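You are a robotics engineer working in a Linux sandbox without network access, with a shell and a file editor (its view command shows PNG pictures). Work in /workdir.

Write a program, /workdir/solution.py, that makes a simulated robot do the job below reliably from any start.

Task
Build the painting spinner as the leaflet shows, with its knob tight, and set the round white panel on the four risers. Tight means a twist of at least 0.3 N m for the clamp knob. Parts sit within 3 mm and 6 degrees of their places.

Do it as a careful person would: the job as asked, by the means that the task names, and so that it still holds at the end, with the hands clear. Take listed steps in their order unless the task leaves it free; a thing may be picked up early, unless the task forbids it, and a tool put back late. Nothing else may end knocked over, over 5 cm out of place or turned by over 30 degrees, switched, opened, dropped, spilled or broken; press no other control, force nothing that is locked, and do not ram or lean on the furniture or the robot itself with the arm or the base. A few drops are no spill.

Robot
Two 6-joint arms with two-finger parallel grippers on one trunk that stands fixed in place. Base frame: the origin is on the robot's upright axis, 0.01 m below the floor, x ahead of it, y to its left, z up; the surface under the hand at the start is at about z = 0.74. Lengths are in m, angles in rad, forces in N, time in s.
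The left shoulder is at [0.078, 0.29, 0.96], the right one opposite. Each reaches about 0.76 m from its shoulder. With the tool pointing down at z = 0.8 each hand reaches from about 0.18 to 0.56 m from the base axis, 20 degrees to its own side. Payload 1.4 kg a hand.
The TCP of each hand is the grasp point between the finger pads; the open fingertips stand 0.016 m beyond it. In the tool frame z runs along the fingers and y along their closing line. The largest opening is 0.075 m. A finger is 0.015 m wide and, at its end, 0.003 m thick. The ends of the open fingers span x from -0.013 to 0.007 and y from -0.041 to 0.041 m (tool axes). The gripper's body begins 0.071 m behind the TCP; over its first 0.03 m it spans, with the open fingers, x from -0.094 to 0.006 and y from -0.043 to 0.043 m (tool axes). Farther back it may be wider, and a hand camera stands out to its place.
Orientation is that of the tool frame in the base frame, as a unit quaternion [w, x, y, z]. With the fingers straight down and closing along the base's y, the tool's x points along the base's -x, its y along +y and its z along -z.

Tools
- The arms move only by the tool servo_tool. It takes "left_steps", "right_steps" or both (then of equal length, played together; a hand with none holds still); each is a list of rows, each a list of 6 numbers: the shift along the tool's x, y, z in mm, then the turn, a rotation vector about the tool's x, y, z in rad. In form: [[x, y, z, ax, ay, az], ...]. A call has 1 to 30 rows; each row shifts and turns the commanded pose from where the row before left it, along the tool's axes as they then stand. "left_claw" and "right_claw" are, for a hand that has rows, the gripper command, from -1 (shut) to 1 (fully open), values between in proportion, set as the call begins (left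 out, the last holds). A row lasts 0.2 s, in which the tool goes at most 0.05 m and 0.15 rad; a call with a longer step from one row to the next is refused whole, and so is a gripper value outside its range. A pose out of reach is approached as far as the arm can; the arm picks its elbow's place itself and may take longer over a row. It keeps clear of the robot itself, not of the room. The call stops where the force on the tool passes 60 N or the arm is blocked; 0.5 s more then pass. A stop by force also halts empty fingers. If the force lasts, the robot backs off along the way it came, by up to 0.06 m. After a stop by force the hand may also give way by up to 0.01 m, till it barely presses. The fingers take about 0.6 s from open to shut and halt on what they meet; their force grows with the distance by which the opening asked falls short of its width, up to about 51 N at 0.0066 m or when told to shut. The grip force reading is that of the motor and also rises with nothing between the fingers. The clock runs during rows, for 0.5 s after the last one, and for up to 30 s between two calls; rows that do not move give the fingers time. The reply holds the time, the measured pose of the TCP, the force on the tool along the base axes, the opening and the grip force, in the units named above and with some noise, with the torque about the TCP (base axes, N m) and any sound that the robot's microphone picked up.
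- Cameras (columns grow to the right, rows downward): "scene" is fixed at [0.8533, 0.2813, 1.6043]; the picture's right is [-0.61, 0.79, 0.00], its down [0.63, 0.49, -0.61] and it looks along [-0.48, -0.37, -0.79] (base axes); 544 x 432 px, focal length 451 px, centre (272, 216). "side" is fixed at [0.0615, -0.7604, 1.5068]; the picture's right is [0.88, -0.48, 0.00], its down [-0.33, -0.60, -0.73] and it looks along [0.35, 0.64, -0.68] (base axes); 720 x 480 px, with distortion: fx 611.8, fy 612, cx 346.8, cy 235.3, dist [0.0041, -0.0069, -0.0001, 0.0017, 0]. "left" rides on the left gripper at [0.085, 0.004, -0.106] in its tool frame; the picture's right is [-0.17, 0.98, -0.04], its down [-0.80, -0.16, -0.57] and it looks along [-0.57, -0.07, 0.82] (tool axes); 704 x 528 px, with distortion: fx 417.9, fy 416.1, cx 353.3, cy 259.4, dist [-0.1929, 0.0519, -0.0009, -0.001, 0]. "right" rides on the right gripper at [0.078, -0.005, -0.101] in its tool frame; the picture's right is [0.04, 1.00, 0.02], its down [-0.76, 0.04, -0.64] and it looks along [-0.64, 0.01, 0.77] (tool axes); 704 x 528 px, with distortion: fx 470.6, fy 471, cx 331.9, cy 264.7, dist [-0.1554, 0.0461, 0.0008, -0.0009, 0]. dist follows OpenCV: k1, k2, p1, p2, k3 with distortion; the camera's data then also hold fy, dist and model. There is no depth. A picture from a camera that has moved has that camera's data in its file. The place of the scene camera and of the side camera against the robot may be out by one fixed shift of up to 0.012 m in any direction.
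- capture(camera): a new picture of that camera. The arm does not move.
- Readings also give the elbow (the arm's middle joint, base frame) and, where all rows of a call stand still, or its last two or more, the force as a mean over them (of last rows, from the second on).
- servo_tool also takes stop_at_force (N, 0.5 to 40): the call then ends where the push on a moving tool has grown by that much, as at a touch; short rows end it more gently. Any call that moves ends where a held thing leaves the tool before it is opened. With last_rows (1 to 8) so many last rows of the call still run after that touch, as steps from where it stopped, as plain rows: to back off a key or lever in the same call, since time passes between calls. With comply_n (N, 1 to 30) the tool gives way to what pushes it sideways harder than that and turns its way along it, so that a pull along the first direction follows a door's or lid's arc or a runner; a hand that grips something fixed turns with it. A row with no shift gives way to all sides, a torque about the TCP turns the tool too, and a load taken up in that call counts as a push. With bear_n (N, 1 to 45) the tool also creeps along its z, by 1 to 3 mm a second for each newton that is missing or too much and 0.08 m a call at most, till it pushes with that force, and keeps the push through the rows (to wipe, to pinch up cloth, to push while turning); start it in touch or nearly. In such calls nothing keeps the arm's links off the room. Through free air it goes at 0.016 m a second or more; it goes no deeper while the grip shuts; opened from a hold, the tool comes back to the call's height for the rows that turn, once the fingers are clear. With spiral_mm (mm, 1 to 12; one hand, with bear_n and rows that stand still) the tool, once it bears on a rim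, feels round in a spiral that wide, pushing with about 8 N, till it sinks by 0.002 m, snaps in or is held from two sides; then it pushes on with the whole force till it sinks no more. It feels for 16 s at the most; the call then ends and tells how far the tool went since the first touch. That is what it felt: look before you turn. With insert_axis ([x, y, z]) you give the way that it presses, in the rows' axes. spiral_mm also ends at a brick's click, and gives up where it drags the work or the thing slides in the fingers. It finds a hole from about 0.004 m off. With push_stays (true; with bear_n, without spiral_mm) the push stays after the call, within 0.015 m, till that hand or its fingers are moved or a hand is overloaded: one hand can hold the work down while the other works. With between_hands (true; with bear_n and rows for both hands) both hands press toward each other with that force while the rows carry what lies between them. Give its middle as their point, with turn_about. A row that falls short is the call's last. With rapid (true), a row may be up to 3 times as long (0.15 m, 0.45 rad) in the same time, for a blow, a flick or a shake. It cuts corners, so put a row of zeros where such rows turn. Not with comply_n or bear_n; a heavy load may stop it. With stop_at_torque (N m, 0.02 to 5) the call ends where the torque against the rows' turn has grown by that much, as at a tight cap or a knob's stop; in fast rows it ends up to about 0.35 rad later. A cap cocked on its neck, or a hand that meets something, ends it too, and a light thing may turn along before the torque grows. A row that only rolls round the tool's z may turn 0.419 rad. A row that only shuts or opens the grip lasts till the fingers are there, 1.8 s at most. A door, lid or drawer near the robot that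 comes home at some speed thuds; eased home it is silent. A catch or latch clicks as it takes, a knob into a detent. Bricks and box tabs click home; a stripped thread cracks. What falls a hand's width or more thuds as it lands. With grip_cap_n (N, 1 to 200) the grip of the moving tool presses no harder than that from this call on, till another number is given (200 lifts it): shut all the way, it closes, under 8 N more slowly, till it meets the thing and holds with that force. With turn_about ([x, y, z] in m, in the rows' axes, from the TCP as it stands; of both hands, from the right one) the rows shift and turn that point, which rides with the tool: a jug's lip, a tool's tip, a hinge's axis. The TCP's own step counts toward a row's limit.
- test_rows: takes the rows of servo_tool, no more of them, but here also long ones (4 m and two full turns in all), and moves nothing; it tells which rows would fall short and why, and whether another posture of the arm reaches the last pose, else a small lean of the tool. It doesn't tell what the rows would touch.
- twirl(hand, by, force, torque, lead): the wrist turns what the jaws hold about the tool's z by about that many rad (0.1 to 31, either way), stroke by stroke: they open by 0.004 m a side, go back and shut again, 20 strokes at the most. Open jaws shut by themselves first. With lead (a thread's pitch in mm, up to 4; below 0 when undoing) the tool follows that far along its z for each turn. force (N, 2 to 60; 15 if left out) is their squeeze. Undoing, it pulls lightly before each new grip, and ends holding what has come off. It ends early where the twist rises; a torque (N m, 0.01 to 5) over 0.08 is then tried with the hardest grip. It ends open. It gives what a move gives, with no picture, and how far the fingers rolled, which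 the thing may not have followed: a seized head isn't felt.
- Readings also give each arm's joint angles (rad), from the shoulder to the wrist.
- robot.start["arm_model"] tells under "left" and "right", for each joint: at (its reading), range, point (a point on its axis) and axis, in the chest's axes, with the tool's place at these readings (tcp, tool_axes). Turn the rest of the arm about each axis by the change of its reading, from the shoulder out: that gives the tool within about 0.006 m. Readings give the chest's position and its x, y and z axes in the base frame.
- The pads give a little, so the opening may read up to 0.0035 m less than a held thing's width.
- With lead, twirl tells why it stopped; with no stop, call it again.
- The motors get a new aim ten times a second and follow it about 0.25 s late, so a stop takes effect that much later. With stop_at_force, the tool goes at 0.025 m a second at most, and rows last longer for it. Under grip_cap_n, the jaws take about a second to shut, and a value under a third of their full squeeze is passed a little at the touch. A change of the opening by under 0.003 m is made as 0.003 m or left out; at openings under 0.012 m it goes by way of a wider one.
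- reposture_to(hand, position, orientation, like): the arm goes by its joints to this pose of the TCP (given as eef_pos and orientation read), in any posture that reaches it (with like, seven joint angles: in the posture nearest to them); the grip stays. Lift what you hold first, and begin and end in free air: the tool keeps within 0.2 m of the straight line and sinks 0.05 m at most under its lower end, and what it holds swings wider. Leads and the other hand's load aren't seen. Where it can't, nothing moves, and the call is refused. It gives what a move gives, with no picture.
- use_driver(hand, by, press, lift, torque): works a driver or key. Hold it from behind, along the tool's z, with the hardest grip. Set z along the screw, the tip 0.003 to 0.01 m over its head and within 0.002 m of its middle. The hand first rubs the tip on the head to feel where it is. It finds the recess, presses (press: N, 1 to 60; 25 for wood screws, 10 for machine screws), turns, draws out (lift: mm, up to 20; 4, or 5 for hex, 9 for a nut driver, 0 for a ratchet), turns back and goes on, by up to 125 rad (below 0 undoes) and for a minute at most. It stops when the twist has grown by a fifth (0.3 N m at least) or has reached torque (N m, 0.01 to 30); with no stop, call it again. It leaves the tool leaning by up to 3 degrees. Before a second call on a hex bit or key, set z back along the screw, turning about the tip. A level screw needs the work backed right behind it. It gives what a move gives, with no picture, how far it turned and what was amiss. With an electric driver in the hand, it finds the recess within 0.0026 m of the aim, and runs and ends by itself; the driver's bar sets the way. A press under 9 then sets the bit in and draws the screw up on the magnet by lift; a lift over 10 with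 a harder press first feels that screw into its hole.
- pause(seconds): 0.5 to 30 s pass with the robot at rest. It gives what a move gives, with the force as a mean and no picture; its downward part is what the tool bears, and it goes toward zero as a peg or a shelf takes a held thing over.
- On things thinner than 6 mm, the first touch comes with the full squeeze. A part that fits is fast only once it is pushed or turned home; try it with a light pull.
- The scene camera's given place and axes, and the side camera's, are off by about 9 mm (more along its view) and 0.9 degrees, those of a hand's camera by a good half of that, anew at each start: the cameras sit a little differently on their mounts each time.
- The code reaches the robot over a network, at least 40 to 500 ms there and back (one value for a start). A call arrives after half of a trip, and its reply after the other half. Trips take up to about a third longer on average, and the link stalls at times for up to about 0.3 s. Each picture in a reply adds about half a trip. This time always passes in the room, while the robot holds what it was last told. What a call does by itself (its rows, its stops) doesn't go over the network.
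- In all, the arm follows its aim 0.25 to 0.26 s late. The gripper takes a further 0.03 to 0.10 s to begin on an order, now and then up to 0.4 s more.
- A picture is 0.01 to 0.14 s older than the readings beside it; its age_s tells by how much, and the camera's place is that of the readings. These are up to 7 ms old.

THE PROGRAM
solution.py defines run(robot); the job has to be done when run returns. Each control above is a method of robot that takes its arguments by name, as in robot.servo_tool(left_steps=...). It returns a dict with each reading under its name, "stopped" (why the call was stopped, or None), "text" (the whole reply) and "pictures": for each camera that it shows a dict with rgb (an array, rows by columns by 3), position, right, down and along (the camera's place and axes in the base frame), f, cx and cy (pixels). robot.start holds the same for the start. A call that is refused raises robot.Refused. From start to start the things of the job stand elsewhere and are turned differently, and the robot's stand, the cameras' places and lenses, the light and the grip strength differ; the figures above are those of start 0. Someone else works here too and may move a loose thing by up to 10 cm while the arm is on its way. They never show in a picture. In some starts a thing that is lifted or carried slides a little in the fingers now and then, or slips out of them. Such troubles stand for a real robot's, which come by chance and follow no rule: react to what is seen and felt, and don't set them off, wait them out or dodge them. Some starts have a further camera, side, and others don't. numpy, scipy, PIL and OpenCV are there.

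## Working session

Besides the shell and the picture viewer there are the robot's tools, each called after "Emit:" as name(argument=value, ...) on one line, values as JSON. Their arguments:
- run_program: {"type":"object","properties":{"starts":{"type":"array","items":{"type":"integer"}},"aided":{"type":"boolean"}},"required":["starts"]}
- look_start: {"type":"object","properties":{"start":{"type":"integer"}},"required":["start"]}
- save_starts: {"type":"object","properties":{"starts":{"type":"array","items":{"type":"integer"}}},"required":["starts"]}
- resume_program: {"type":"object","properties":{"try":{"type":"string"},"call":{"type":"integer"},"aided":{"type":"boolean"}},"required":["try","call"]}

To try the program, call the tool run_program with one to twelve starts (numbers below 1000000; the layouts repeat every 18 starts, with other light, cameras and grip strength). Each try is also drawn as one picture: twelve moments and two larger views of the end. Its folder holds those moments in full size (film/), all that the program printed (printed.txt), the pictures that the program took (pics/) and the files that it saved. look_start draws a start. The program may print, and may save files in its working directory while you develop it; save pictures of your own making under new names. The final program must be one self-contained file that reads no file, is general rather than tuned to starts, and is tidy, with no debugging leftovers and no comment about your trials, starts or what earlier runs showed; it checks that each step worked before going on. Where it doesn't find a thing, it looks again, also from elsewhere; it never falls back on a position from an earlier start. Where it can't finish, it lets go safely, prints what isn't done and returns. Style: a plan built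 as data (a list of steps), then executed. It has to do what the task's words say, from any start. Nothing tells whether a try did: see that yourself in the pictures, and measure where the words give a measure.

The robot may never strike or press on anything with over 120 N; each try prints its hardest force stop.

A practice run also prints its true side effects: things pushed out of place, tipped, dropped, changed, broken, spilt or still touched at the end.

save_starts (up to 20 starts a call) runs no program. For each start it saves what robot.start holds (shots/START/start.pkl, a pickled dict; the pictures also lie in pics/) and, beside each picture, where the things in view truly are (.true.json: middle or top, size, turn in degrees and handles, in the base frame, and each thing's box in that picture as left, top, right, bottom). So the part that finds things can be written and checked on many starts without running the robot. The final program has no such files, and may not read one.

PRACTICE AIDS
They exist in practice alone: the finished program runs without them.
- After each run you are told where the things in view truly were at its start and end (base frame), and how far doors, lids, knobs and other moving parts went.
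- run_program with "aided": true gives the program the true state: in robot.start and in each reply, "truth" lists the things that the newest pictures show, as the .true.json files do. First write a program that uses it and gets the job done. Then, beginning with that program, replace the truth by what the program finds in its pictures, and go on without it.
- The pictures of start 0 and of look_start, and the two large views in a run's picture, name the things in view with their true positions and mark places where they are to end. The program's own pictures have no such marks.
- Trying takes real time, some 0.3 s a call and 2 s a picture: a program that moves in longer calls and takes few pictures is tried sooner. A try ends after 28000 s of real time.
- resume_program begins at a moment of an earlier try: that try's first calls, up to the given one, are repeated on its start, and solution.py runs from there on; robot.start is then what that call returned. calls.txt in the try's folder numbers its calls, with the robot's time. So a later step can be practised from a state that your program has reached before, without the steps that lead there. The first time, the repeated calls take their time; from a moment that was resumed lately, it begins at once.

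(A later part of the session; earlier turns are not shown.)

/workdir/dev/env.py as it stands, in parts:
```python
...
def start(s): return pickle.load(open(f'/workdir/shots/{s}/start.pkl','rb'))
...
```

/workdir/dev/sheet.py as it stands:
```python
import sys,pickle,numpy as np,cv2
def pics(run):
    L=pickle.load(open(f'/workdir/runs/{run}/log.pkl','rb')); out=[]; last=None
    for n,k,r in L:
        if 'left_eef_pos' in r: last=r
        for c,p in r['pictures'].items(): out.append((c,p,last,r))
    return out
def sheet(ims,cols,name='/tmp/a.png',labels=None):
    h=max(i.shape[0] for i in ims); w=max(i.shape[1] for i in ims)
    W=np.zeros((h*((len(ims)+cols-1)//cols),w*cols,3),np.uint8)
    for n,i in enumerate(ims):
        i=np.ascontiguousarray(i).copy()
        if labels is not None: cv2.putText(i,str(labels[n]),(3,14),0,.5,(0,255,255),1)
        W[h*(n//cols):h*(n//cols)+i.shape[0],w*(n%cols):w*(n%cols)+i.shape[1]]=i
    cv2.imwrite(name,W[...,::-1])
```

```bash
cd /workdir; cat src/30_shapes.py; cat src/40_vision.py
```

```text
# ---------------------------------------------------------------- shapes

class Shape:
    """A rigid thing: convex solids, and the edges by which a camera knows it."""

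    def __init__(self, spacing=2.5):
        self.spacing = spacing
        self.points, self.runs = np.zeros((0, 3)), np.zeros((0, 3))
        self.rounds = np.zeros((0, 5))  # point on an upright axis, radius, slope of the wall
        self.solids = []

    def edge(self, points, runs):
        self.points = np.vstack([self.points, points])
        self.runs = np.vstack([self.runs, np.broadcast_to(runs, points.shape)])
        return self

    def steps(self, length):
        count = max(1, round(length / self.spacing))
        return (np.arange(count)[:, None] + .5) / count

    def line(self, a, b):
        a, b = np.array(a, float), np.array(b, float)
        return self.edge(a + self.steps(norm(b - a)) * (b - a), unit(b - a))

    def circle(self, radius, z, x=0):
        out = level(2 * np.pi * self.steps(max(2 * np.pi * radius, 14 * self.spacing))[:, 0])
        return self.edge(out * radius + [x, 0, z], np.cross(Z, out))

    def solid(self, corners):
        self.solids.append(np.array(corners, float))
        return self

    def cone(self, r0, z0, r1, z1, middle=(0, 0), outlined=True):
        if outlined:
            low, high = np.array([*middle, z0, r0]), np.array([*middle, z1, r1])
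            rows = low + self.steps(z1 - z0) * (high - low)
            self.rounds = np.vstack([self.rounds, np.c_[rows, np.full(len(rows), (r1 - r0) / (z1 - z0))]])
        out = level(np.arange(20) * np.pi / 10)
        return self.solid(np.vstack([out * r0 + [*middle, z0], out * r1 + [*middle, z1]]))

    def drum(self, radius, z0, z1):
        return self.cone(radius, z0, radius, z1).circle(radius, z0).circle(radius, z1)

    def box(self, low, high, outlined=True):
        corners = grid(*zip(low, high))
        for i, bit in product(range(8), (1, 2, 4)):
            if outlined and not i & bit:
                self.line(corners[i], corners[i | bit])
        return self.solid(corners)

    def finished(self, scale=1., lower=0.):
        """This shape lowered and scaled, with its faces and surface points worked out."""
        self.points = (self.points - lower * Z) * scale
        self.rounds = (self.rounds - [0, 0, lower, 0, 0]) * [scale, scale, scale, scale, 1]
        self.solids = [(corners - lower * Z) * scale for corners in self.solids]
        self.corners = np.vstack(self.solids)
        self.skin = np.vstack([self.corners, self.points])
        self.size = norm(self.corners, axis=1).max()
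        self.faces = [np.unique(ConvexHull(c).equations.round(4), axis=0) for c in self.solids]
        return self

    def hides(self, points, eye, margin=-.2):
        """Which points the solids, grown by the margin, hide from the eye."""
        hidden = np.zeros(len(points), bool)
        for faces in self.faces:
            here = points @ faces[:, :3].T + faces[:, 3] - margin
            there = faces[:, :3] @ eye + faces[:, 3] - margin
            cut = here / (here - there + 1e-9)
            hidden |= (np.where(here > there, cut, 0).max(1).clip(0)
                       < np.where(here < there, cut, 1).min(1).clip(None, 1))
        return hidden

    def distance(self, points):
        """A lower bound on each point's distance from the solids, negative inside."""
        return np.min([(points @ f[:, :3].T + f[:, 3]).max(-1) for f in self.faces], axis=0)

    def outline(self, eye):
        """Points on the edges that the eye sees, and the edges' directions there."""
        middle, radius, slope = self.rounds[:, :3], self.rounds[:, 3], self.rounds[:, 4]
        sight = eye - middle
        half = np.arccos(np.clip((radius + slope * sight[:, 2]) / norm(sight[:, :2], axis=1), -1, 1))
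        points, runs = [self.points], [self.runs]
        for sign in (-1, 1):
            out = level(heading(sight) + sign * half)
            points.append(middle + radius[:, None] * out)
            runs.append(unit(Z + slope[:, None] * out))
        points, runs = np.vstack(points), np.vstack(runs)
        seen = ~self.hides(points, eye) & (np.abs(dot(runs, unit(eye - points))) < .97)
        return points[seen], runs[seen]


# The kit at full size; the board's frame is on its top, in the middle of the foot.
BOARD_LOW, BOARD_HIGH = np.array([-180, -430, -16]), np.array([160, 430, 0])
FOOT_RADIUS, BOSS_TOP, SPINDLE_TOP = 75, 23, 88
HUB_PLATE, HUB_HEIGHT = 36, 62
ARM_HOLES, ARM_HEIGHT = (78, 106, 134), 14
RISER_PEG, RISER_SHOULDER, RISER_HEIGHT = 11, 37, 51
RACK_HOLES = np.array([[-37 + 55 * i, -144.6, 4] for i in (-1.5, -.5, .5, 1.5)])
WASHER_PEG = np.array([-39.5, 280, 14])


def board_shape(scale):
    shape = Shape(9).box(BOARD_LOW, BOARD_HIGH, outlined=False)
    top = grid(*zip(BOARD_LOW[:2], BOARD_HIGH[:2]), [0])[[0, 1, 3, 2]]
    for a, b in zip(top, np.roll(top, 1, 0)):
        shape.line(a, b)
    shape.box(RACK_HOLES[0] + [-22, -13, -4], RACK_HOLES[-1] + [22, 13, 11])
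    shape.cone(9, 0, 9, WASHER_PEG[2], WASHER_PEG[:2], outlined=False)
    shape.spacing = 3.5
    shape.drum(FOOT_RADIUS, 0, 10).cone(FOOT_RADIUS, 10, 20, 17.3, outlined=False).drum(20, 17.3, BOSS_TOP)
    return shape.cone(5.9, BOSS_TOP, 5.9, SPINDLE_TOP - 1.6).circle(4.3, SPINDLE_TOP).finished(scale)


def ring_shape(radius, height, *marks):
    shape = Shape(1.8).drum(radius, 0, height)
    for mark, z in product(marks, (0, height)):
        shape.circle(mark, z)
    return shape


def hub_shape():
    shape = Shape().cone(17, 0, 17, 30).circle(17, 0).box((-26, -26, 30), (26, 26, HUB_PLATE))
    for x, y in product((-19.4, 19.4), repeat=2):
        shape.box((x - 6.6, y - 6.6, HUB_PLATE), (x + 6.6, y + 6.6, 41.5))
        shape.box((x - 5, y - 5, 41.5), (x + 5, y + 5, 45), outlined=False)
        for a, b in ((X, Y), (-X, Y), (Y, X), (-Y, X)):
            shape.line([x, y, 45] + 5 * (a - b), [x, y, 45] + 5 * (a + b))
    shape.spacing = 1.5
    return shape.cone(3.9, HUB_PLATE, 3.9, HUB_HEIGHT).circle(3, HUB_HEIGHT)


def arm_shape():
    """An arm with its notch up."""
    shape = Shape(4).box((12.5, -12, 0), (150, 12, ARM_HEIGHT)).box((-150, -12, 0), (-12.5, 12, ARM_HEIGHT))
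    shape.box((-13, -12, 0), (13, 12, ARM_HEIGHT / 2)).circle(4.3, 0).circle(4.3, ARM_HEIGHT / 2)
    for x, sign, z in product(ARM_HOLES, (-1, 1), (0, ARM_HEIGHT)):
        shape.circle(4.3, z, sign * x)
    return shape


def knob_shape():
    shape = Shape(1.8).drum(16, 0, 15).cone(16, 15, 15, 17, outlined=False)
    return shape.circle(15, 17).circle(4.5, 0)


def riser_shape():
    shape = Shape(2).drum(13, RISER_PEG, RISER_SHOULDER).cone(3.5, 0, 4, RISER_PEG, outlined=False)
    return shape.cone(5, RISER_SHOULDER, 5, 43).cone(5, 43, 2, RISER_HEIGHT)


# A finger in the tool's axes, its pad at y = 0, and the edges of it that its camera sees.
FINGER = np.array([[-44, 0, -39], [-8.2, 0, 14.6], [4.8, 0, 15.9], [6.1, 2.5, 15.5],
                   [8.8, 5.75, -15.2], [11.35, 15.4, -44.9], [12.3, 0, -59.5]])
FINGER_EDGES = ((0, 1), (1, 2), (2, 3), (3, 4), (4, 5), (2, 6))
FINGER_SECTIONS = ((-7.5, 6, 2.6, 15.8), (-28.2, 8.8, 5.8, -15.2), (-62, 13, 22.2, -66))
PAD = np.array([-1, 0, 9.5])  # the middle of the pads' ends
FULL_OPENING = 75


def hand_shape(opening, lens):
    """The gripper at this opening, with its camera at that place."""
    shape = Shape()
    for sign in (-1, 1):
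        def spread(points):
            return (points + opening / 2 * Y) * [1, sign, 1]
        for a, b in FINGER_EDGES:
            shape.line(*spread(FINGER[[a, b]]))
        sections = [spread(grid((x0, x1), (0, thick), [z])) for x0, x1, thick, z in FINGER_SECTIONS]
        shape.solid(np.vstack(sections[:2])).solid(np.vstack(sections[1:]))
    half = max(46, opening / 2 + 23)
    shape.box((-102, -half, -100), (18, half, -65), outlined=False)
    shape.cone(35, -200, 35, -100, (-44, 0), outlined=False)
    shape.box((-20, lens[1] - 9, lens[2] - 16), lens + [0, 9, 4], outlined=False)
    ball = unit(grid(*[(-1, 0, 1)] * 3))
    return shape.solid(lens + [5, 0, -6] + 21 * ball).finished()


# ---------------------------------------------------------------- vision

def sample(image, pixels):
    """The image's values between its pixels."""
    flat = pixels.reshape(-1, 2).astype(np.float32)
    rows = np.resize(flat, (len(flat) // 1024 + 1, 1024, 2))
    values = cv2.remap(image, rows, None, cv2.INTER_LINEAR)
    return values.reshape(-1, *image.shape[2:])[:len(flat)].reshape(pixels.shape[:-1] + image.shape[2:])


def blur(image, sigma):
    return cv2.GaussianBlur(image, (0, 0), sigma)


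def ramp(values, zero, one):
    return np.clip((values - zero) / (one - zero), 0, 1)


class View:
    """A picture, and the pose of the camera that took it."""

    def __init__(self, picture):
        self.focal = np.array([picture["f"], picture.get("fy", picture["f"])])
        self.centre = np.array([picture["cx"], picture["cy"]])
        self.dist = np.array(picture.get("dist", np.zeros(5)), float)
        at = pose(np.array(picture["position"]) * 1000)
        at[:3, :3] = np.array([picture["right"], picture["down"], picture["along"]]).T
        self.at = twist(untwist(at))
        self.image = blur(np.asarray(picture["rgb"], np.float32), .7)
        self.clear = np.zeros(self.image.shape[:2], np.float32)
        self.clear[4:-4, 4:-4] = 1
        self.hues = self.image / (self.image.sum(2, keepdims=True) + 12)
        across, down = (cv2.Sobel(self.image, -1, *order) / 8 for order in ((1, 0), (0, 1)))
        a, b, c = dot(across, across), dot(across, down), dot(down, down)
        self.grain = float(np.sqrt(8 * np.percentile(a + c, 30) + 4))
        crest = cv2.dilate(a + c, np.ones((3, 3))) + self.grain ** 2
        self.slants = np.dstack([a - c, 2 * b]) / crest[..., None]

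    def pixels(self, points):
        """Where points in the camera's frame show."""
        flat = np.clip(points[..., :2] / np.maximum(points[..., 2:], 1), -1.6, 1.6)
        square = dot(flat, flat)[..., None]
        k1, k2, p1, p2 = self.dist[:4]
        bent = (flat * (1 + square * (k1 + k2 * square)) + (square + 2 * flat ** 2) * [p2, p1]
                + 2 * flat[..., :1] * flat[..., 1:] * [p1, p2])
        return bent * self.focal + self.centre

    def project(self, points):
        return self.pixels(carry(inverse(self.at), points))

    def shows(self, pixels):
        return sample(self.clear, pixels) > .99

    def mask(self, shape, at):
        """Leave out the part of the picture that this shape covers."""
        covered = np.zeros(self.clear.shape, np.uint8)
        shares = np.linspace(0, 1, 7)[:, None, None, None]
        for corners in shape.solids:
            points = (corners + shares * (corners[:, None] - corners)).reshape(-1, 3)
            points = carry(inverse(self.at) @ at, points)
            points = points[points[:, 2] > 25]
            if len(points) > 2:
                cv2.fillConvexPoly(covered, cv2.convexHull(self.pixels(points).round().astype(np.int32)), 1)
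        self.clear[cv2.dilate(covered, np.ones((7, 7))) > 0] = 0

    def outline(self, shape, at, others=()):
        """The shape's edge points in sight, their pixels and the edges' normals there."""
        eye = place(self.at)[None]
        points, runs = shape.outline(carry(inverse(at), eye)[0])
        world = carry(at, points)
        pixels = self.project(world)
        seen = self.shows(pixels)
        for other, where in others:
            sight = unit(world - eye)
            near = seen & (norm(np.cross(sight, place(where) - eye), axis=1) < other.size + 2)
            if near.any():
                back = inverse(where)
                seen[near] = ~other.hides(carry(back, world[near] - 3 * sight[near]), carry(back, eye)[0], .5)
        runs = unit(self.project(carry(at, points[seen] + .1 * runs[seen])) - pixels[seen])
        return points[seen], pixels[seen], runs[:, ::-1] * [1, -1]

    def edges(self, pixels, normals, reach):
        """The nearest edge along each normal, and how distinct it is (0 to 1)."""
        offsets = span(reach + 1, .5)
        line = pixels[:, None] + offsets[:, None] * normals[:, None]
        aside = normals[:, None, ::-1] * [1, -1]
        colours = sum(sample(self.image, line + step * aside) for step in (-1, 0, 1)) / 3
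        change, offsets = norm(colours[:, 2:] - colours[:, :-2], axis=2), offsets[2:-2]
        before, here, after = change[:, :-2], change[:, 1:-1], change[:, 2:]
        distinct = here ** 2 / (here ** 2 + self.grain ** 2)
        merit = (here > before) * (here >= after) * here / (here + 2 * self.grain) * np.exp(-(offsets / reach) ** 2)
        best = np.arange(len(pixels)), merit.argmax(1)
        offset = offsets[best[1]] + .25 * (before - after)[best] / np.minimum((before - 2 * here + after)[best], -1e-6)
        found = merit[best] > 0
        return pixels + np.where(found, offset, 0)[:, None] * normals, found * distinct[best]

    def agreement(self, pixels, normals, slants=None):
        """How well the picture's edges run as these do, from -1 to 1."""
        doubled = np.c_[normals[:, 0] ** 2 - normals[:, 1] ** 2, 2 * normals[:, 0] * normals[:, 1]]
        return np.einsum("...ij,ij->...i", sample(self.slants if slants is None else slants, pixels), doubled)


def leeway(shifts, turns, frame=np.eye(4)):
    """How far a pose may be off along and about (degrees) a frame's axes."""
    return np.kron(np.eye(2), frame[:3, :3]) * np.r_[np.ones(3) * shifts, np.ones(3) * turns * DEG]


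def nudged(at, six):
    """A pose shifted, and turned about its own origin, in the world's axes."""
    return pose(place(at) + six[..., :3], six[..., 3:]) @ pose(-place(at)) @ at


def gap(goal, at):
    """The nudge that takes a pose to a goal."""
    return np.concatenate([place(goal) - place(at), untwist(goal @ inverse(at))[..., 3:]], -1)


@dataclass
class Fit:
    at: np.ndarray
    score: float  # mean agreement of the edges in sight
    count: int  # number of edge points in sight
    certainty: np.ndarray  # information on a nudge of the pose


def fit(views, shape, at, freedom, reaches=(3, 2, 1.5, 1.5), others=(), expected=None):
    """Pull a shape's edges onto the pictures' edges, within some freedom of the expected pose."""
    expected = at if expected is None else expected
    prior = np.linalg.inv(freedom @ freedom.T + 1e-10 * np.eye(6))
    small = np.array([.01] * 3 + [1e-4] * 3)
    for reach in reaches:
        matches = []
        for view in views:
            points, pixels, normals = view.outline(shape, at, others)
            matches.append((view, points, normals, *view.edges(pixels, normals, reach)))
        for _ in range(3):
            trials = nudged(at, np.vstack([np.zeros(6), np.diag(small)]))
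            certainty, pull = np.zeros((6, 6)), prior @ gap(expected, at)
            for view, points, normals, found, distinct in matches:
                misses = dot(view.project(carry(trials, points)) - found, normals)
                slopes = (misses[1:] - misses[0]) / small[:, None]
                weighted = slopes * distinct / (1 + (misses[0] * 2.5 / reach) ** 2) ** 2
                certainty += weighted @ slopes.T
                pull -= weighted @ misses[0]
            at = nudged(at, np.linalg.solve(certainty + prior, pull))
    marks = np.concatenate([view.agreement(*view.outline(shape, at, others)[1:]) for view in views])
    return Fit(at, float(marks.sum() / (len(marks) + 5)), len(marks), certainty)


def scan(views, shape, poses, shifts, others=()):
    """Each pose under the shift that suits the pictures best, the best first."""
    softened = [blur(view.slants, 1.3) for view in views]
    results = []
    for at in poses:
        total, count = np.zeros(len(shifts)), 20
        for view, slants in zip(views, softened):
            _, pixels, normals = view.outline(shape, at, others)
            moves = view.project(place(at) + shifts) - view.project(place(at)[None])
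            total += view.agreement(pixels[::2] + moves[:, None], normals[::2], slants).sum(1)
            count += len(pixels) / 2
        results.append((total.max() / count, pose(shifts[total.argmax()]) @ at))
    return [at for _, at in sorted(results, key=lambda result: -result[0])]


def blueness(view):
    return view.hues[..., 2] - view.hues[..., 0]


def spot_foot(views, height):
    """The likeliest place of the blue foot, and how much it stands out."""
    spots = grid(np.arange(250, 750, 8), np.arange(-450, 350, 8), [height])
    ring = level(np.arange(12) * np.pi / 6)
    merit = np.zeros(len(spots))
    for view in views:
        inner, outer = (view.project(spots[:, None] + radius * ring) for radius in (40, 105))
        blue = blueness(view)
        step = sample(blue, inner) - np.percentile(sample(blue, outer), 75, axis=1)[:, None]
        merit += (np.clip(step / .15, -1, 1) * view.shows(inner)).mean(1).clip(0)
    return spots[merit.argmax()], merit.max()


def spot_board(view, at, scale, freedom):
    """The board's rough pose by its colours: bluer than the table, and less blue than its foot."""
    share = np.linspace(0, 1, 30)[:, None]
    top = grid(*zip(BOARD_LOW[:2], BOARD_HIGH[:2]), [0])[[0, 1, 3, 2]]
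    sides = list(zip(top, np.roll(top, -1, 0)))
    ring = level(np.arange(50) * np.pi / 25)
    rim = scale * np.vstack([a + share * (b - a) for a, b in sides] + [FOOT_RADIUS * ring + 6 * Z])
    out = np.vstack([np.cross(Z, unit(b - a)) + 0 * share for a, b in sides] + [ring])
    blue, random = blur(blueness(view), 1.5), np.random.default_rng(0)
    mean, spread = np.zeros(6), np.eye(6)
    for apart in np.geomspace(30, 3, 12):
        draws = random.multivariate_normal(mean, spread, 500)
        poses = nudged(at, draws @ freedom.T)
        inner, outer = (view.project(carry(poses, rim + sign * apart * out)) for sign in (-1, 1))
        step = np.tanh((sample(blue, inner) - sample(blue, outer)) / .08)
        merit = (step * (view.shows(inner) & view.shows(outer))).sum(1) - .3 * dot(draws, draws)
        best = draws[np.argsort(-merit)[:50]]
        mean, spread = best.mean(0), .75 * np.cov(best.T) + .25 * spread
    return nudged(at, freedom @ mean)


def fit_fingers(views, openings, lens):
    """The camera's pose on its gripper, from the outline of the fingers."""
    shapes = [hand_shape(opening, place(lens)) for opening in openings]
    for shape in shapes:
        shape.faces = []
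    shifts = grid(span(12, 1), span(12, 1), span(20, 1)) @ lens[:3, :3].T
    merit = 0
    for view, shape in zip(views, shapes):
        view.at = lens
        points, _, normals = view.outline(shape, np.eye(4))
        dark = cv2.erode(view.image.max(2), np.ones((5, 5))) < 100
        slants = blur(view.slants * dark[..., None], 2)
        merit += view.agreement(view.project(points[::2] + shifts[:, None]), normals[::2], slants).sum(1)
    found = fit(views, shapes[0], pose(shifts[merit.argmax()]), leeway(5, .5), (5, 4, 3, 2, 2, 1.5))
    return inverse(found.at) @ lens, found.score
```

```bash
cd /workdir; cat dev/env.py; cat dev/t1.py; cat solution.py; cat tt.py
```

```text
import glob,pickle,os,sys,time
sys.path.insert(0,'/workdir/dev')
for _f in sorted(glob.glob('/workdir/src/[1-8]*.py')): exec(compile(open(_f).read(),_f,'exec'))
from truths import truth,STARTS
from sheet import sheet
np.set_printoptions(precision=2,suppress=True,linewidth=200)
def start(s): return pickle.load(open(f'/workdir/shots/{s}/start.pkl','rb'))
def toolpose(r,h):
    w,x,y,z=r[h+'_orientation']; return pose(np.array(r[h+'_eef_pos'])*1e3,Rotation.from_quat([x,y,z,w]).as_rotvec())
def show(v,items,z=1,mask=False):
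    im=v.image*(.6+.4*v.clear[...,None]) +(1-v.clear[...,None])*[0,0,50] if mask else v.image
    im=cv2.resize(im.clip(0,255).astype(np.uint8),None,fx=z,fy=z,interpolation=cv2.INTER_CUBIC)
    for it in items:
        for u in v.outline(it[0],it[1])[1]: cv2.circle(im,tuple(np.round(((u+.5)*z-.5)*16).astype(int)),11,it[2] if len(it)>2 else (0,255,0),-1,cv2.LINE_AA,4)
    return im
def zoom(v,items,p,mm=50,size=240):
    z=float(np.clip(size/(2*mm*v.focal[0]/norm(place(v.at)-p)),.5,6)); u=v.project(np.array(p)[None])[0]
    return cv2.getRectSubPix(show(v,items,z),(size,size),tuple(np.clip(u,0,[v.image.shape[1]-1,v.image.shape[0]-1])*z))[::-1,::-1]
from env import *
for s in STARTS:
    d=start(s); T=truth(s); V={c:View(p) for c,p in d['pictures'].items()}; o='%2d'%s; t0=time.time()
    for h in('left','right'):
        k=Kinematics(d,h); v=V[h]; l0=inverse(k.tool)@v.at; lens,sc=fit_fingers([v],[d[h+'_width']*1e3],l0); v.at=k.tool@lens; v.mask(hand_shape(74.9,place(lens)),k.tool)
        o+=' %s %.2f g%.1f'%(np.abs(untwist(inverse(l0)@lens)[:3]).max().round(),sc,v.grain)
    p,m=spot_foot(V.values(),755); r=np.array([t['centre'] for t in T['riser']])*1e3; sc=norm(r[-1]-r[0])/165; B=pose(r.mean(0),Z*heading(r[-1]-r[0]))@pose(-sc*(RACK_HOLES.mean(0)+25.5*Z))
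    o+=' foot %s %.1f'%((p-place(B))[:2].round(),m)
    for c in('scene','side','right'):
        v=V[c]; sh=board_shape(sc); b=spot_board(v,pose(p-10*Z),sc,leeway(20,[3,3,7])); f=fit([v],sh,b,leeway(20,5),(6,4,3,2,1.5)); e=gap(f.at,B)
        o+=' | %s %.2f %d %.0f %.1f'%(c,f.score,f.count,norm(e[:3]),norm(e[3:])/DEG)
    print(o,'%.1fs'%(time.time()-t0))
"""Builds the painting spinner with two arms, guided by the cameras on the hands.

Lengths are in mm and angles in rad; a pose is a 4 x 4 matrix in the base frame.
"""
from dataclasses import dataclass
from itertools import product

import cv2
import numpy as np
from scipy.spatial import ConvexHull
from scipy.spatial.transform import Rotation

X, Y, Z = np.eye(3)
DEG = np.pi / 180
norm = np.linalg.norm


class Trouble(Exception):
    """A step did not work out."""


# ---------------------------------------------------------------- poses

def pose(shift=(0, 0, 0), turn=(0, 0, 0)):
    """Pose (or stack of poses) from a shift and a rotation vector."""
    shift, turn = np.broadcast_arrays(np.asarray(shift, float), np.asarray(turn, float))
    out = np.zeros(shift.shape[:-1] + (4, 4))
    rotation = Rotation.from_rotvec(turn.reshape(-1, 3).copy()).as_matrix()
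    out[..., :3, :3] = rotation.reshape(turn.shape + (3,))
    out[..., :3, 3] = shift
    out[..., 3, 3] = 1
    return out


def twist(six):
    return pose(six[..., :3], six[..., 3:])


def untwist(at):
    turn = Rotation.from_matrix(at[..., :3, :3].reshape(-1, 3, 3)).as_rotvec()
    return np.concatenate([at[..., :3, 3], turn.reshape(at.shape[:-2] + (3,))], -1)


def inverse(at):
    return np.linalg.inv(at)


def carry(at, points):
    """Points (n x 3) moved by a pose, or by each of a stack of poses."""
    return points @ np.swapaxes(at[..., :3, :3], -1, -2) + at[..., None, :3, 3]


def place(at):
    return at[..., :3, 3]


def about(point, turn):
    """The pose that turns the world about a point."""
    return pose(point, turn) @ pose(-np.asarray(point))


def unit(v):
    return v / np.maximum(norm(v, axis=-1, keepdims=True), 1e-12)


def dot(a, b):
    return (a * b).sum(-1)


def wrap(angle, period=2 * np.pi):
    return (angle + period / 2) % period - period / 2


def heading(v):
    return np.arctan2(v[..., 1], v[..., 0])


def level(angle):
    """Level unit vector with this heading."""
    return np.stack([np.cos(angle), np.sin(angle), np.zeros_like(angle, float)], -1)


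def tilt(at):
    return np.arccos(np.clip(at[..., 2, 2], -1, 1))


def grid(*axes):
    return np.stack(np.meshgrid(*axes, indexing="ij"), -1).reshape(-1, len(axes)).astype(float)


def span(reach, step):
    """Evenly spaced values from -reach to reach, zero among them."""
    count = int(round(reach / step))
    return np.arange(-count, count + 1) * step


# ---------------------------------------------------------------- kinematics

class Kinematics:
    """An arm's geometry, and the errors by which its hand is not where the motors say."""

    # Expected size of the errors: joint zeros, joint sag, place of the arm, place of the hand.
    ERROR_SIZE = np.r_[np.array([1, 1.5, 1.5, 3, 2.5, 2]) * DEG,
                       np.array([.001, .1, .15, .6, .6, .3]) * DEG,
                       [8] * 3, [.4 * DEG] * 3, [1] * 3, [.4 * DEG] * 3]
    LINK_WEIGHTS = np.array([0, 14, 10, 8, 0, 10])

    def __init__(self, start, side):
        model = start["arm_model"][side]
        chest = pose(np.array(start["chest position"]) * 1000)
        chest[:3, :3] = np.array(start["chest axes"]).T
        real = np.ptp(model["range"], axis=1) > 0
        self.zero = np.array(model["at"])[real]
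        self.limits = np.array(model["range"])[real]
        self.points = carry(chest, np.array(model["point"])[real] * 1000)
        self.axes = unit(np.array(model["axis"])[real] @ chest[:3, :3].T)
        tool = pose(np.array(model["tcp"]) * 1000)
        tool[:3, :3] = np.array(model["tool_axes"]).T
        self.tool = twist(untwist(chest @ tool))
        self.root, shoulder, elbow, wrist = self.points[:4]
        knuckle = self.points[5] + self.axes[5] * dot(self.points[4] - self.points[5], self.axes[5])
        self.knuckle = carry(inverse(self.tool), knuckle[None])
        self.shoulder = norm((shoulder - self.root)[:2]), shoulder[2]
        self.lengths = norm(elbow - shoulder), norm(wrist - elbow), norm(knuckle - wrist)
        across = np.cross(Z, level(heading(knuckle - self.root)))
        along = self.tool[:3, 2]
        self.signs = np.sign(dot(self.axes, np.array(
            [Z, across, across, across, np.cross(along, across), along])))
        self.zero_angles = self.angles(self.tool)
        self.errors = np.zeros(len(self.ERROR_SIZE))

    def angles(self, at):
        """Heading, shoulder, elbow, wrist pitch, sideways lean and roll for a tool pose."""
        upper, fore, stub = self.lengths
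        knuckle = carry(at, self.knuckle)[..., 0, :]
        along = at[..., :3, 2]
        azimuth = heading(knuckle - self.root)
        out = level(azimuth)
        across = np.cross(Z, out)
        pitch = np.pi - np.arctan2(dot(along, out), -along[..., 2])
        far = dot(knuckle - self.root, out) - self.shoulder[0] - stub * np.sin(pitch)
        high = knuckle[..., 2] - self.shoulder[1] - stub * np.cos(pitch)
        cosine = (far ** 2 + high ** 2 - upper ** 2 - fore ** 2) / (2 * upper * fore)
        elbow = np.arccos(np.clip(cosine, -1, 1))
        shoulder = np.arctan2(far, high) - np.arctan2(fore * np.sin(elbow), upper + fore * np.cos(elbow))
        hinge = unit(np.cross(along, across))
        roll = np.arctan2(dot(at[..., :3, 1], hinge), -dot(at[..., :3, 0], hinge))
        lean = np.arcsin(np.clip(dot(along, across), -1, 1))
        return np.stack([azimuth, shoulder, elbow, pitch - shoulder - elbow, lean, roll], -1)

    def joints(self, at):
        return self.zero + self.signs * (self.angles(at) - self.zero_angles)

    def slack(self, q):
        """How far the joints are from their ends and the elbow from being straight."""
        bend = self.signs[2] * (q[..., 2] - self.zero[2]) + self.zero_angles[2]
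        ends = np.minimum(q - self.limits[:, 0], self.limits[:, 1] - q).min(-1)
        return np.minimum(ends, (bend - .2) / 2)

    def chain(self, q):
        """Tool pose, and each joint's point and axis."""
        total, points, axes = np.broadcast_to(np.eye(4), q.shape[:-1] + (4, 4)), [], []
        turns = about(self.points, self.axes * (q - self.zero)[..., None])
        for i in range(6):
            points.append(carry(total, self.points[i:i + 1])[..., 0, :])
            axes.append(total[..., :3, :3] @ self.axes[i])
            total = total @ turns[..., i, :, :]
        return total @ self.tool, np.stack(points, -2), np.stack(axes, -2)

    def forward(self, q):
        return self.chain(q)[0]

    def truly(self, read, errors=None):
        """Where the hand is when the motors read this pose."""
        errors = self.errors if errors is None else errors
        q = self.joints(read)
        tool, points, axes = self.chain(q)
        ends = np.concatenate([points[..., 1:, :], place(tool)[..., None, :]], -2)
        levers = ((points + ends) / 2)[..., None, :, :] - points[..., :, None, :]
        loads = np.triu(np.ones((6, 6))) * self.LINK_WEIGHTS / 1000
        torques = dot(np.cross((levers * loads[..., None]).sum(-2), -Z), axes)
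        bent = self.forward(q + errors[..., :6] + errors[..., 6:12] * torques)
        return (pose(self.root) @ twist(errors[..., 12:18]) @ pose(-self.root)
                @ bent @ inverse(tool) @ read @ twist(errors[..., 18:]))

    def reading_for(self, true):
        """What the motors have to read for the hand to be at this pose."""
        read = true
        for _ in range(3):
            read = read @ inverse(self.truly(read)) @ true
        return read

def run(robot):
    np.set_printoptions(precision=1,suppress=True,linewidth=200)
    h='right'; k=Kinematics(robot.start,h); S=dict(cmd=k.tool)
    def send(P,tag,**kw):
        P=np.array(P); rows=untwist(inverse(np.concatenate([S['cmd'][None],P[:-1]]))@P)
        r=robot.servo_tool(right_steps=rows.tolist(),**kw); dq=k.joints(P[-1])-k.joints(S['cmd']); S['cmd']=P[-1]
        q=np.array(r[h+'_joint angles'])[[0,1,3,4,5,6]]
        print('%-7s'%tag,'t%.1f'%r['time_s'],'dq',(dq*1e3).round().astype(int),'lag',((k.joints(P[-1])-q)*1e3).round().astype(int),'err',np.array(r[h+'_eef_pos'])*1e3-place(P[-1]),[a for a in r if 'reach' in a] or '')
    def line(d,n,tag):
        t=np.arange(1,n+1)/n; send(pose((1-np.cos(np.pi*t))[:,None]/2*np.array(d))@S['cmd'],tag)
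    def dither(a,n,tag,rep=1):
        q=k.joints(S['cmd']); A=np.repeat([(-1)**i*(1-i/n) for i in range(n+1)],rep)
        send(k.forward(q+A[:,None]*np.array(a)/1e3),tag)
    T=pose([430,-300,930])@pose(turn=-Y*15*DEG)@pose(turn=Y*np.pi)
    q0,q1=k.joints(S['cmd']),k.joints(T); print(untwist(inverse(T)@k.forward(q1))*100,k.slack(q1))
    t=np.arange(1,19)/18; send(k.forward(q0+(q1-q0)*(1-np.cos(np.pi*t))[:,None]/2),'go')
    line([0,0,-30],6,'down30'); line([0,0,0],4,'wait')
    for i in range(3): line([0,0,-3],2,'down3')
    line([2,0,-2],2,'x+2'); line([0,0,-3],2,'down3'); line([-2,0,-2],2,'x-2'); line([0,0,-3],2,'down3')
    line([0,2,0],2,'y+2');line([0,2,0],2,'y+2');line([0,2,0],2,'y+2');line([0,-2,0],2,'y-2');line([0,-2,0],2,'y-2');line([0,-2,0],2,'y-2')
    for a,n,rep in[([12,12,-20,20,15,15],6,1),([12,12,-20,20,15,15],5,2),([12,12,20,20,15,15],8,1)]:
        line([10,10,20],5,'up'); dither(a,n,'dith',rep); line([-10,-10,-20],5,'down'); dither(a,n,'dith',rep)
    line([0,0,0],10,'wait')
import json,glob,os,sys
for s in sorted(int(x) for x in os.listdir('shots')):
    if len(sys.argv)>1 and str(s) not in sys.argv[1:]: continue
    th={}
    for f in glob.glob(f'shots/{s}/pics/*.true.json'):
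        for t in json.load(open(f))['things']:
            th[(t['name'],tuple(t['centre']))]=t
    print('==',s, [os.path.basename(f)[4:-4] for f in glob.glob(f'shots/{s}/pics/*.png')])
    for k in sorted(th):
        t=th[k]; print('  %-22s'%t['name'],t['centre'],t['size'],t['yaw'],t['tilt'],t['foot_top_z'], {a:b for a,b in t.items() if a not in('name','centre','size','yaw','tilt','foot_top_z','box')} or '')
```

View /workdir/start0/pics/000_side.png

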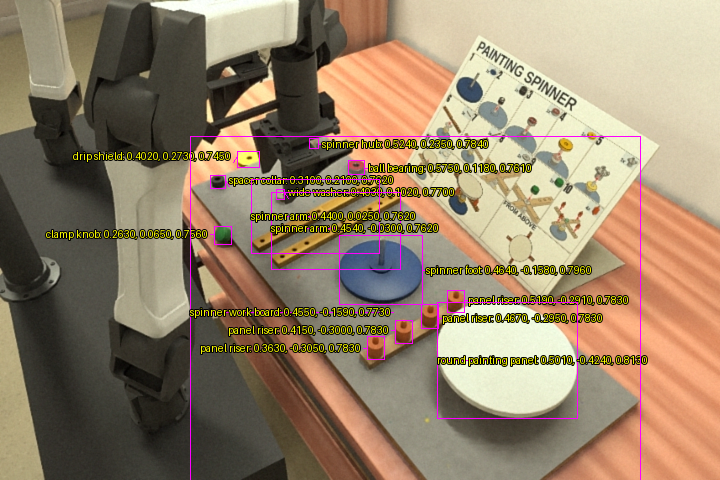

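View /workdir/start0/pics/000_scene.png

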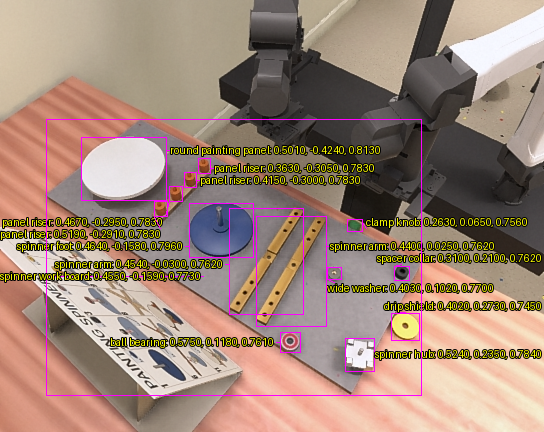

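```bash
cd /workdir; python tt.py 0 2; cat dev/truths.py dev/sheet.py; ls runs/003_start0 runs/003_start0/pics | head -60; python -c "
import pickle
d=pickle.load(open('shots/0/start.pkl','rb'))
print(d['arm_model']['right']); print(d.keys())"
```

```text
== 0 ['scene', 'left', 'right', 'side']
  ball bearing           [0.575, 0.118, 0.761] [0.036, 0.036, 0.011] -116.0 0 [0.755, 0.766] 
  clamp knob             [0.263, 0.065, 0.756] [0.03, 0.03, 0.016] 131.0 44 [0.735, 0.777] 
  drip shield            [0.402, 0.273, 0.745] [0.053, 0.053, 0.009] -113.0 0 [0.74, 0.749] 
  panel riser            [0.363, -0.305, 0.783] [0.025, 0.025, 0.048] -17.0 0 [0.759, 0.807] 
  panel riser            [0.415, -0.3, 0.783] [0.025, 0.025, 0.048] 21.0 0 [0.759, 0.807] 
  panel riser            [0.467, -0.295, 0.783] [0.025, 0.025, 0.048] 154.0 0 [0.759, 0.807] 
  panel riser            [0.519, -0.291, 0.783] [0.025, 0.025, 0.048] -67.0 0 [0.759, 0.807] 
  round painting panel   [0.501, -0.424, 0.813] [0.189, 0.189, 0.011] -15.0 0 [0.807, 0.818] 
  spacer collar          [0.31, 0.21, 0.762] [0.026, 0.026, 0.015] -139.0 0 [0.755, 0.77] 
  spinner arm            [0.44, 0.025, 0.762] [0.283, 0.023, 0.013] -170.0 180 [0.755, 0.768] 
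  spinner arm            [0.454, -0.03, 0.762] [0.283, 0.023, 0.013] -170.0 0 [0.755, 0.768] 
  spinner foot           [0.464, -0.158, 0.796] [0.142, 0.142, 0.083] -85.0 0 [0.755, 0.838] 
  spinner hub            [0.524, 0.235, 0.784] [0.049, 0.049, 0.059] -151.0 0 [0.755, 0.813] 
  spinner work board     [0.455, -0.159, 0.773] [0.813, 0.321, 0.067] -85.0 0 [0.74, 0.807] 
  wide washer            [0.403, 0.102, 0.77] [0.028, 0.028, 0.003] -97.0 0 [0.768, 0.771] 
== 2 ['scene', 'left', 'right', 'side']
  ball bearing           [0.346, 0.183, 0.76] [0.037, 0.037, 0.012] -62.0 0 [0.754, 0.765] 
  clamp knob             [0.334, -0.125, 0.746] [0.031, 0.031, 0.017] 71.0 0 [0.738, 0.755] 
  drip shield            [0.62, 0.257, 0.759] [0.055, 0.055, 0.01] 168.0 0 [0.754, 0.763] 
  panel riser            [0.413, -0.283, 0.783] [0.025, 0.025, 0.05] 58.0 0 [0.758, 0.807] 
  panel riser            [0.467, -0.281, 0.783] [0.025, 0.025, 0.05] -175.0 0 [0.758, 0.807] 
  panel riser            [0.52, -0.28, 0.783] [0.025, 0.025, 0.05] 61.0 0 [0.758, 0.807] 
  panel riser            [0.574, -0.278, 0.783] [0.025, 0.025, 0.05] -140.0 0 [0.758, 0.807] 
  round painting panel   [0.52, -0.451, 0.813] [0.195, 0.195, 0.012] -126.0 0 [0.807, 0.819] 
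  spacer collar          [0.655, 0.125, 0.762] [0.027, 0.027, 0.016] 162.0 0 [0.754, 0.769] 
  spinner arm            [0.521, 0.077, 0.761] [0.293, 0.023, 0.014] -176.0 180 [0.754, 0.767] 
  spinner arm            [0.523, -0.001, 0.761] [0.293, 0.023, 0.014] -165.0 0 [0.754, 0.767] 
  spinner foot           [0.526, -0.138, 0.797] [0.146, 0.146, 0.086] -88.0 0 [0.754, 0.84] 
  spinner hub            [0.495, 0.262, 0.784] [0.051, 0.051, 0.061] -108.0 0 [0.754, 0.814] 
  spinner work board     [0.516, -0.138, 0.773] [0.84, 0.332, 0.069] -88.0 0 [0.738, 0.807] 
  wide washer            [0.477, 0.134, 0.769] [0.029, 0.029, 0.003] 72.0 0 [0.767, 0.77] 
import json,glob,os,sys,numpy as np
def truth(s):
    th={}
    for f in glob.glob(f'/workdir/shots/{s}/pics/*.true.json'):
        for t in json.load(open(f))['things']: th[(t['name'],tuple(t['centre']))]=t
    T={}
    for k in sorted(th): T.setdefault(k[0].split()[-1],[]).append(th[k])
    return T
STARTS=sorted(int(x) for x in os.listdir('/workdir/shots'))
if __name__=='__main__':
  for s in sorted(STARTS,key=lambda s:(s%18,s)):
    T=truth(s); r=np.array([t['centre'] for t in T['riser']]); d=r[-1]-r[0]; sc=np.linalg.norm(d)/.156; d/=np.linalg.norm(d); n=np.array([-d[1],d[0],0])
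    o='%2d s%.3f '%(s,sc)
    if 'foot' in T:
        f=np.array(T['foot'][0]['centre']); L=lambda p:'(%d,%d)'%((p-f)@d/sc*1e3,(p-f)@n/sc*1e3)
        o+='foot %.2f %.2f dR %.2f ris%s pan%s wash%s'%(f[0],f[1],np.hypot(f[0]-.06,f[1]+.3),L(r.mean(0)),L(np.array(T['panel'][0]['centre'])),L(np.array(T['washer'][0]['centre'])))
    else: o+='ris %.2f %.2f'%tuple(r.mean(0)[:2])
    for k in('collar','bearing','shield','hub','knob','arm'):
        if k not in T: o+=' NO'+k
        for t in T.get(k,[]):
            c=t['centre']; dl=min(np.hypot(c[0]-.06,c[1]-.3),np.hypot(c[0]-.06,c[1]+.3))
            if t['tilt']>2 and not(k=='arm' and t['tilt']>177): o+=' %s:%d'%(k,t['tilt'])
            if dl>.58: o+=' %s@%.2f'%(k,dl)
    o+=' A'+str([t['tilt'] for t in T['arm']])
    print(o)
import sys,pickle,numpy as np,cv2
def pics(run):
    L=pickle.load(open(f'/workdir/runs/{run}/log.pkl','rb')); out=[]; last=None
    for n,k,r in L:
        if 'left_eef_pos' in r: last=r
        for c,p in r['pictures'].items(): out.append((c,p,last,r))
    return out
def sheet(ims,cols,name='/tmp/a.png',labels=None):
    h=max(i.shape[0] for i in ims); w=max(i.shape[1] for i in ims)
    W=np.zeros((h*((len(ims)+cols-1)//cols),w*cols,3),np.uint8)
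    for n,i in enumerate(ims):
        i=np.ascontiguousarray(i).copy()
        if labels is not None: cv2.putText(i,str(labels[n]),(3,14),0,.5,(0,255,255),1)
        W[h*(n//cols):h*(n//cols)+i.shape[0],w*(n%cols):w*(n%cols)+i.shape[1]]=i
    cv2.imwrite(name,W[...,::-1])
runs/003_start0:
calls.txt
film
film.png
log.pkl
pics
printed.txt
solution.py

runs/003_start0/pics:
000_left.json
000_left.png
000_right.json
000_right.png
000_scene.json
000_scene.png
000_side.json
000_side.png
003_left.json
003_left.png
005_left.json
005_left.png
008_left.json
008_left.png
010_left.json
010_left.png
014_left.json
014_left.png
016_left.json
016_left.png
018_left.json
018_left.png
022_left.json
022_left.png
024_left.json
024_left.png
026_left.json
026_left.png
029_left.json
029_left.png
031_left.json
031_left.png
033_left.json
033_left.png
038_left.json
038_left.png
041_left.json
041_left.png
043_left.json
043_left.png
046_left.json
046_left.png
049_left.json
049_left.png
051_left.json
051_left.png
053_left.json
053_left.png
057_right.json
057_right.png
{'at': [0.57055, 0.3255, 0.0, 1.4659, 1.34966, 1.57516, 0.56584], 'range': [[-2.58309, 3.01942], [-1.53589, 2.05949], [0.0, 0.0], [0.03491, 3.05433], [-1.53589, 1.53589], [0.03491, 3.10669], [-2.05949, 2.05949]], 'point': [[0.06, -0.3, -0.0409], [0.0768, -0.2892, 0.0], [0.0768, -0.2892, 0.0], [0.1479, -0.2436, 0.2501], [0.3601, -0.1074, 0.2551], [0.3934, -0.086, 0.1811], [0.3602, -0.1075, 0.1458]], 'axis': [[0.0, 0.0, 1.0], [-0.5401, 0.8416, 0.0], [0.0, 0.0, 0.0], [-0.5401, 0.8416, 0.0], [-0.5401, 0.8416, 0.0], [-0.8416, -0.5401, -0.0004], [0.0027, -0.0035, -1.0]], 'slides': [False, False, False, False, False, False, False], 'tcp': [0.3166, -0.1082, 0.0146], 'tool_axes': [[-1.0, -0.0048, -0.0027], [-0.0048, 1.0, -0.0035], [0.0027, -0.0035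, -1.0]]}
dict_keys(['stopped', 'text', 'time_s', 'left_eef_pos', 'left_orientation', 'left_ft_force', 'left_moment', 'left_width', 'left_grasp_force', 'left_joint angles', 'left_elbow', 'right_eef_pos', 'right_orientation', 'right_ft_force', 'right_moment', 'right_width', 'right_grasp_force', 'right_joint angles', 'right_elbow', 'chest position', 'chest axes', 'pictures', 'arm_model'])
```

```bash
cd /workdir/dev; python -c "
from sheet import *
P=pics('003_start0')
sheet([cv2.resize(p['rgb'][::-1,::-1],None,fx=.4,fy=.4,interpolation=cv2.INTER_AREA) for c,p,l,r in P],6,labels=range(len(P)))
print(len(P))
P=pics('002_start0')
sheet([cv2.resize(p['rgb'][::-1,::-1],None,fx=.4,fy=.4,interpolation=cv2.INTER_AREA) for c,p,l,r in P],6,'/tmp/b.png',labels=range(len(P)))
print(len(P))
"
```

```text
43
11
```

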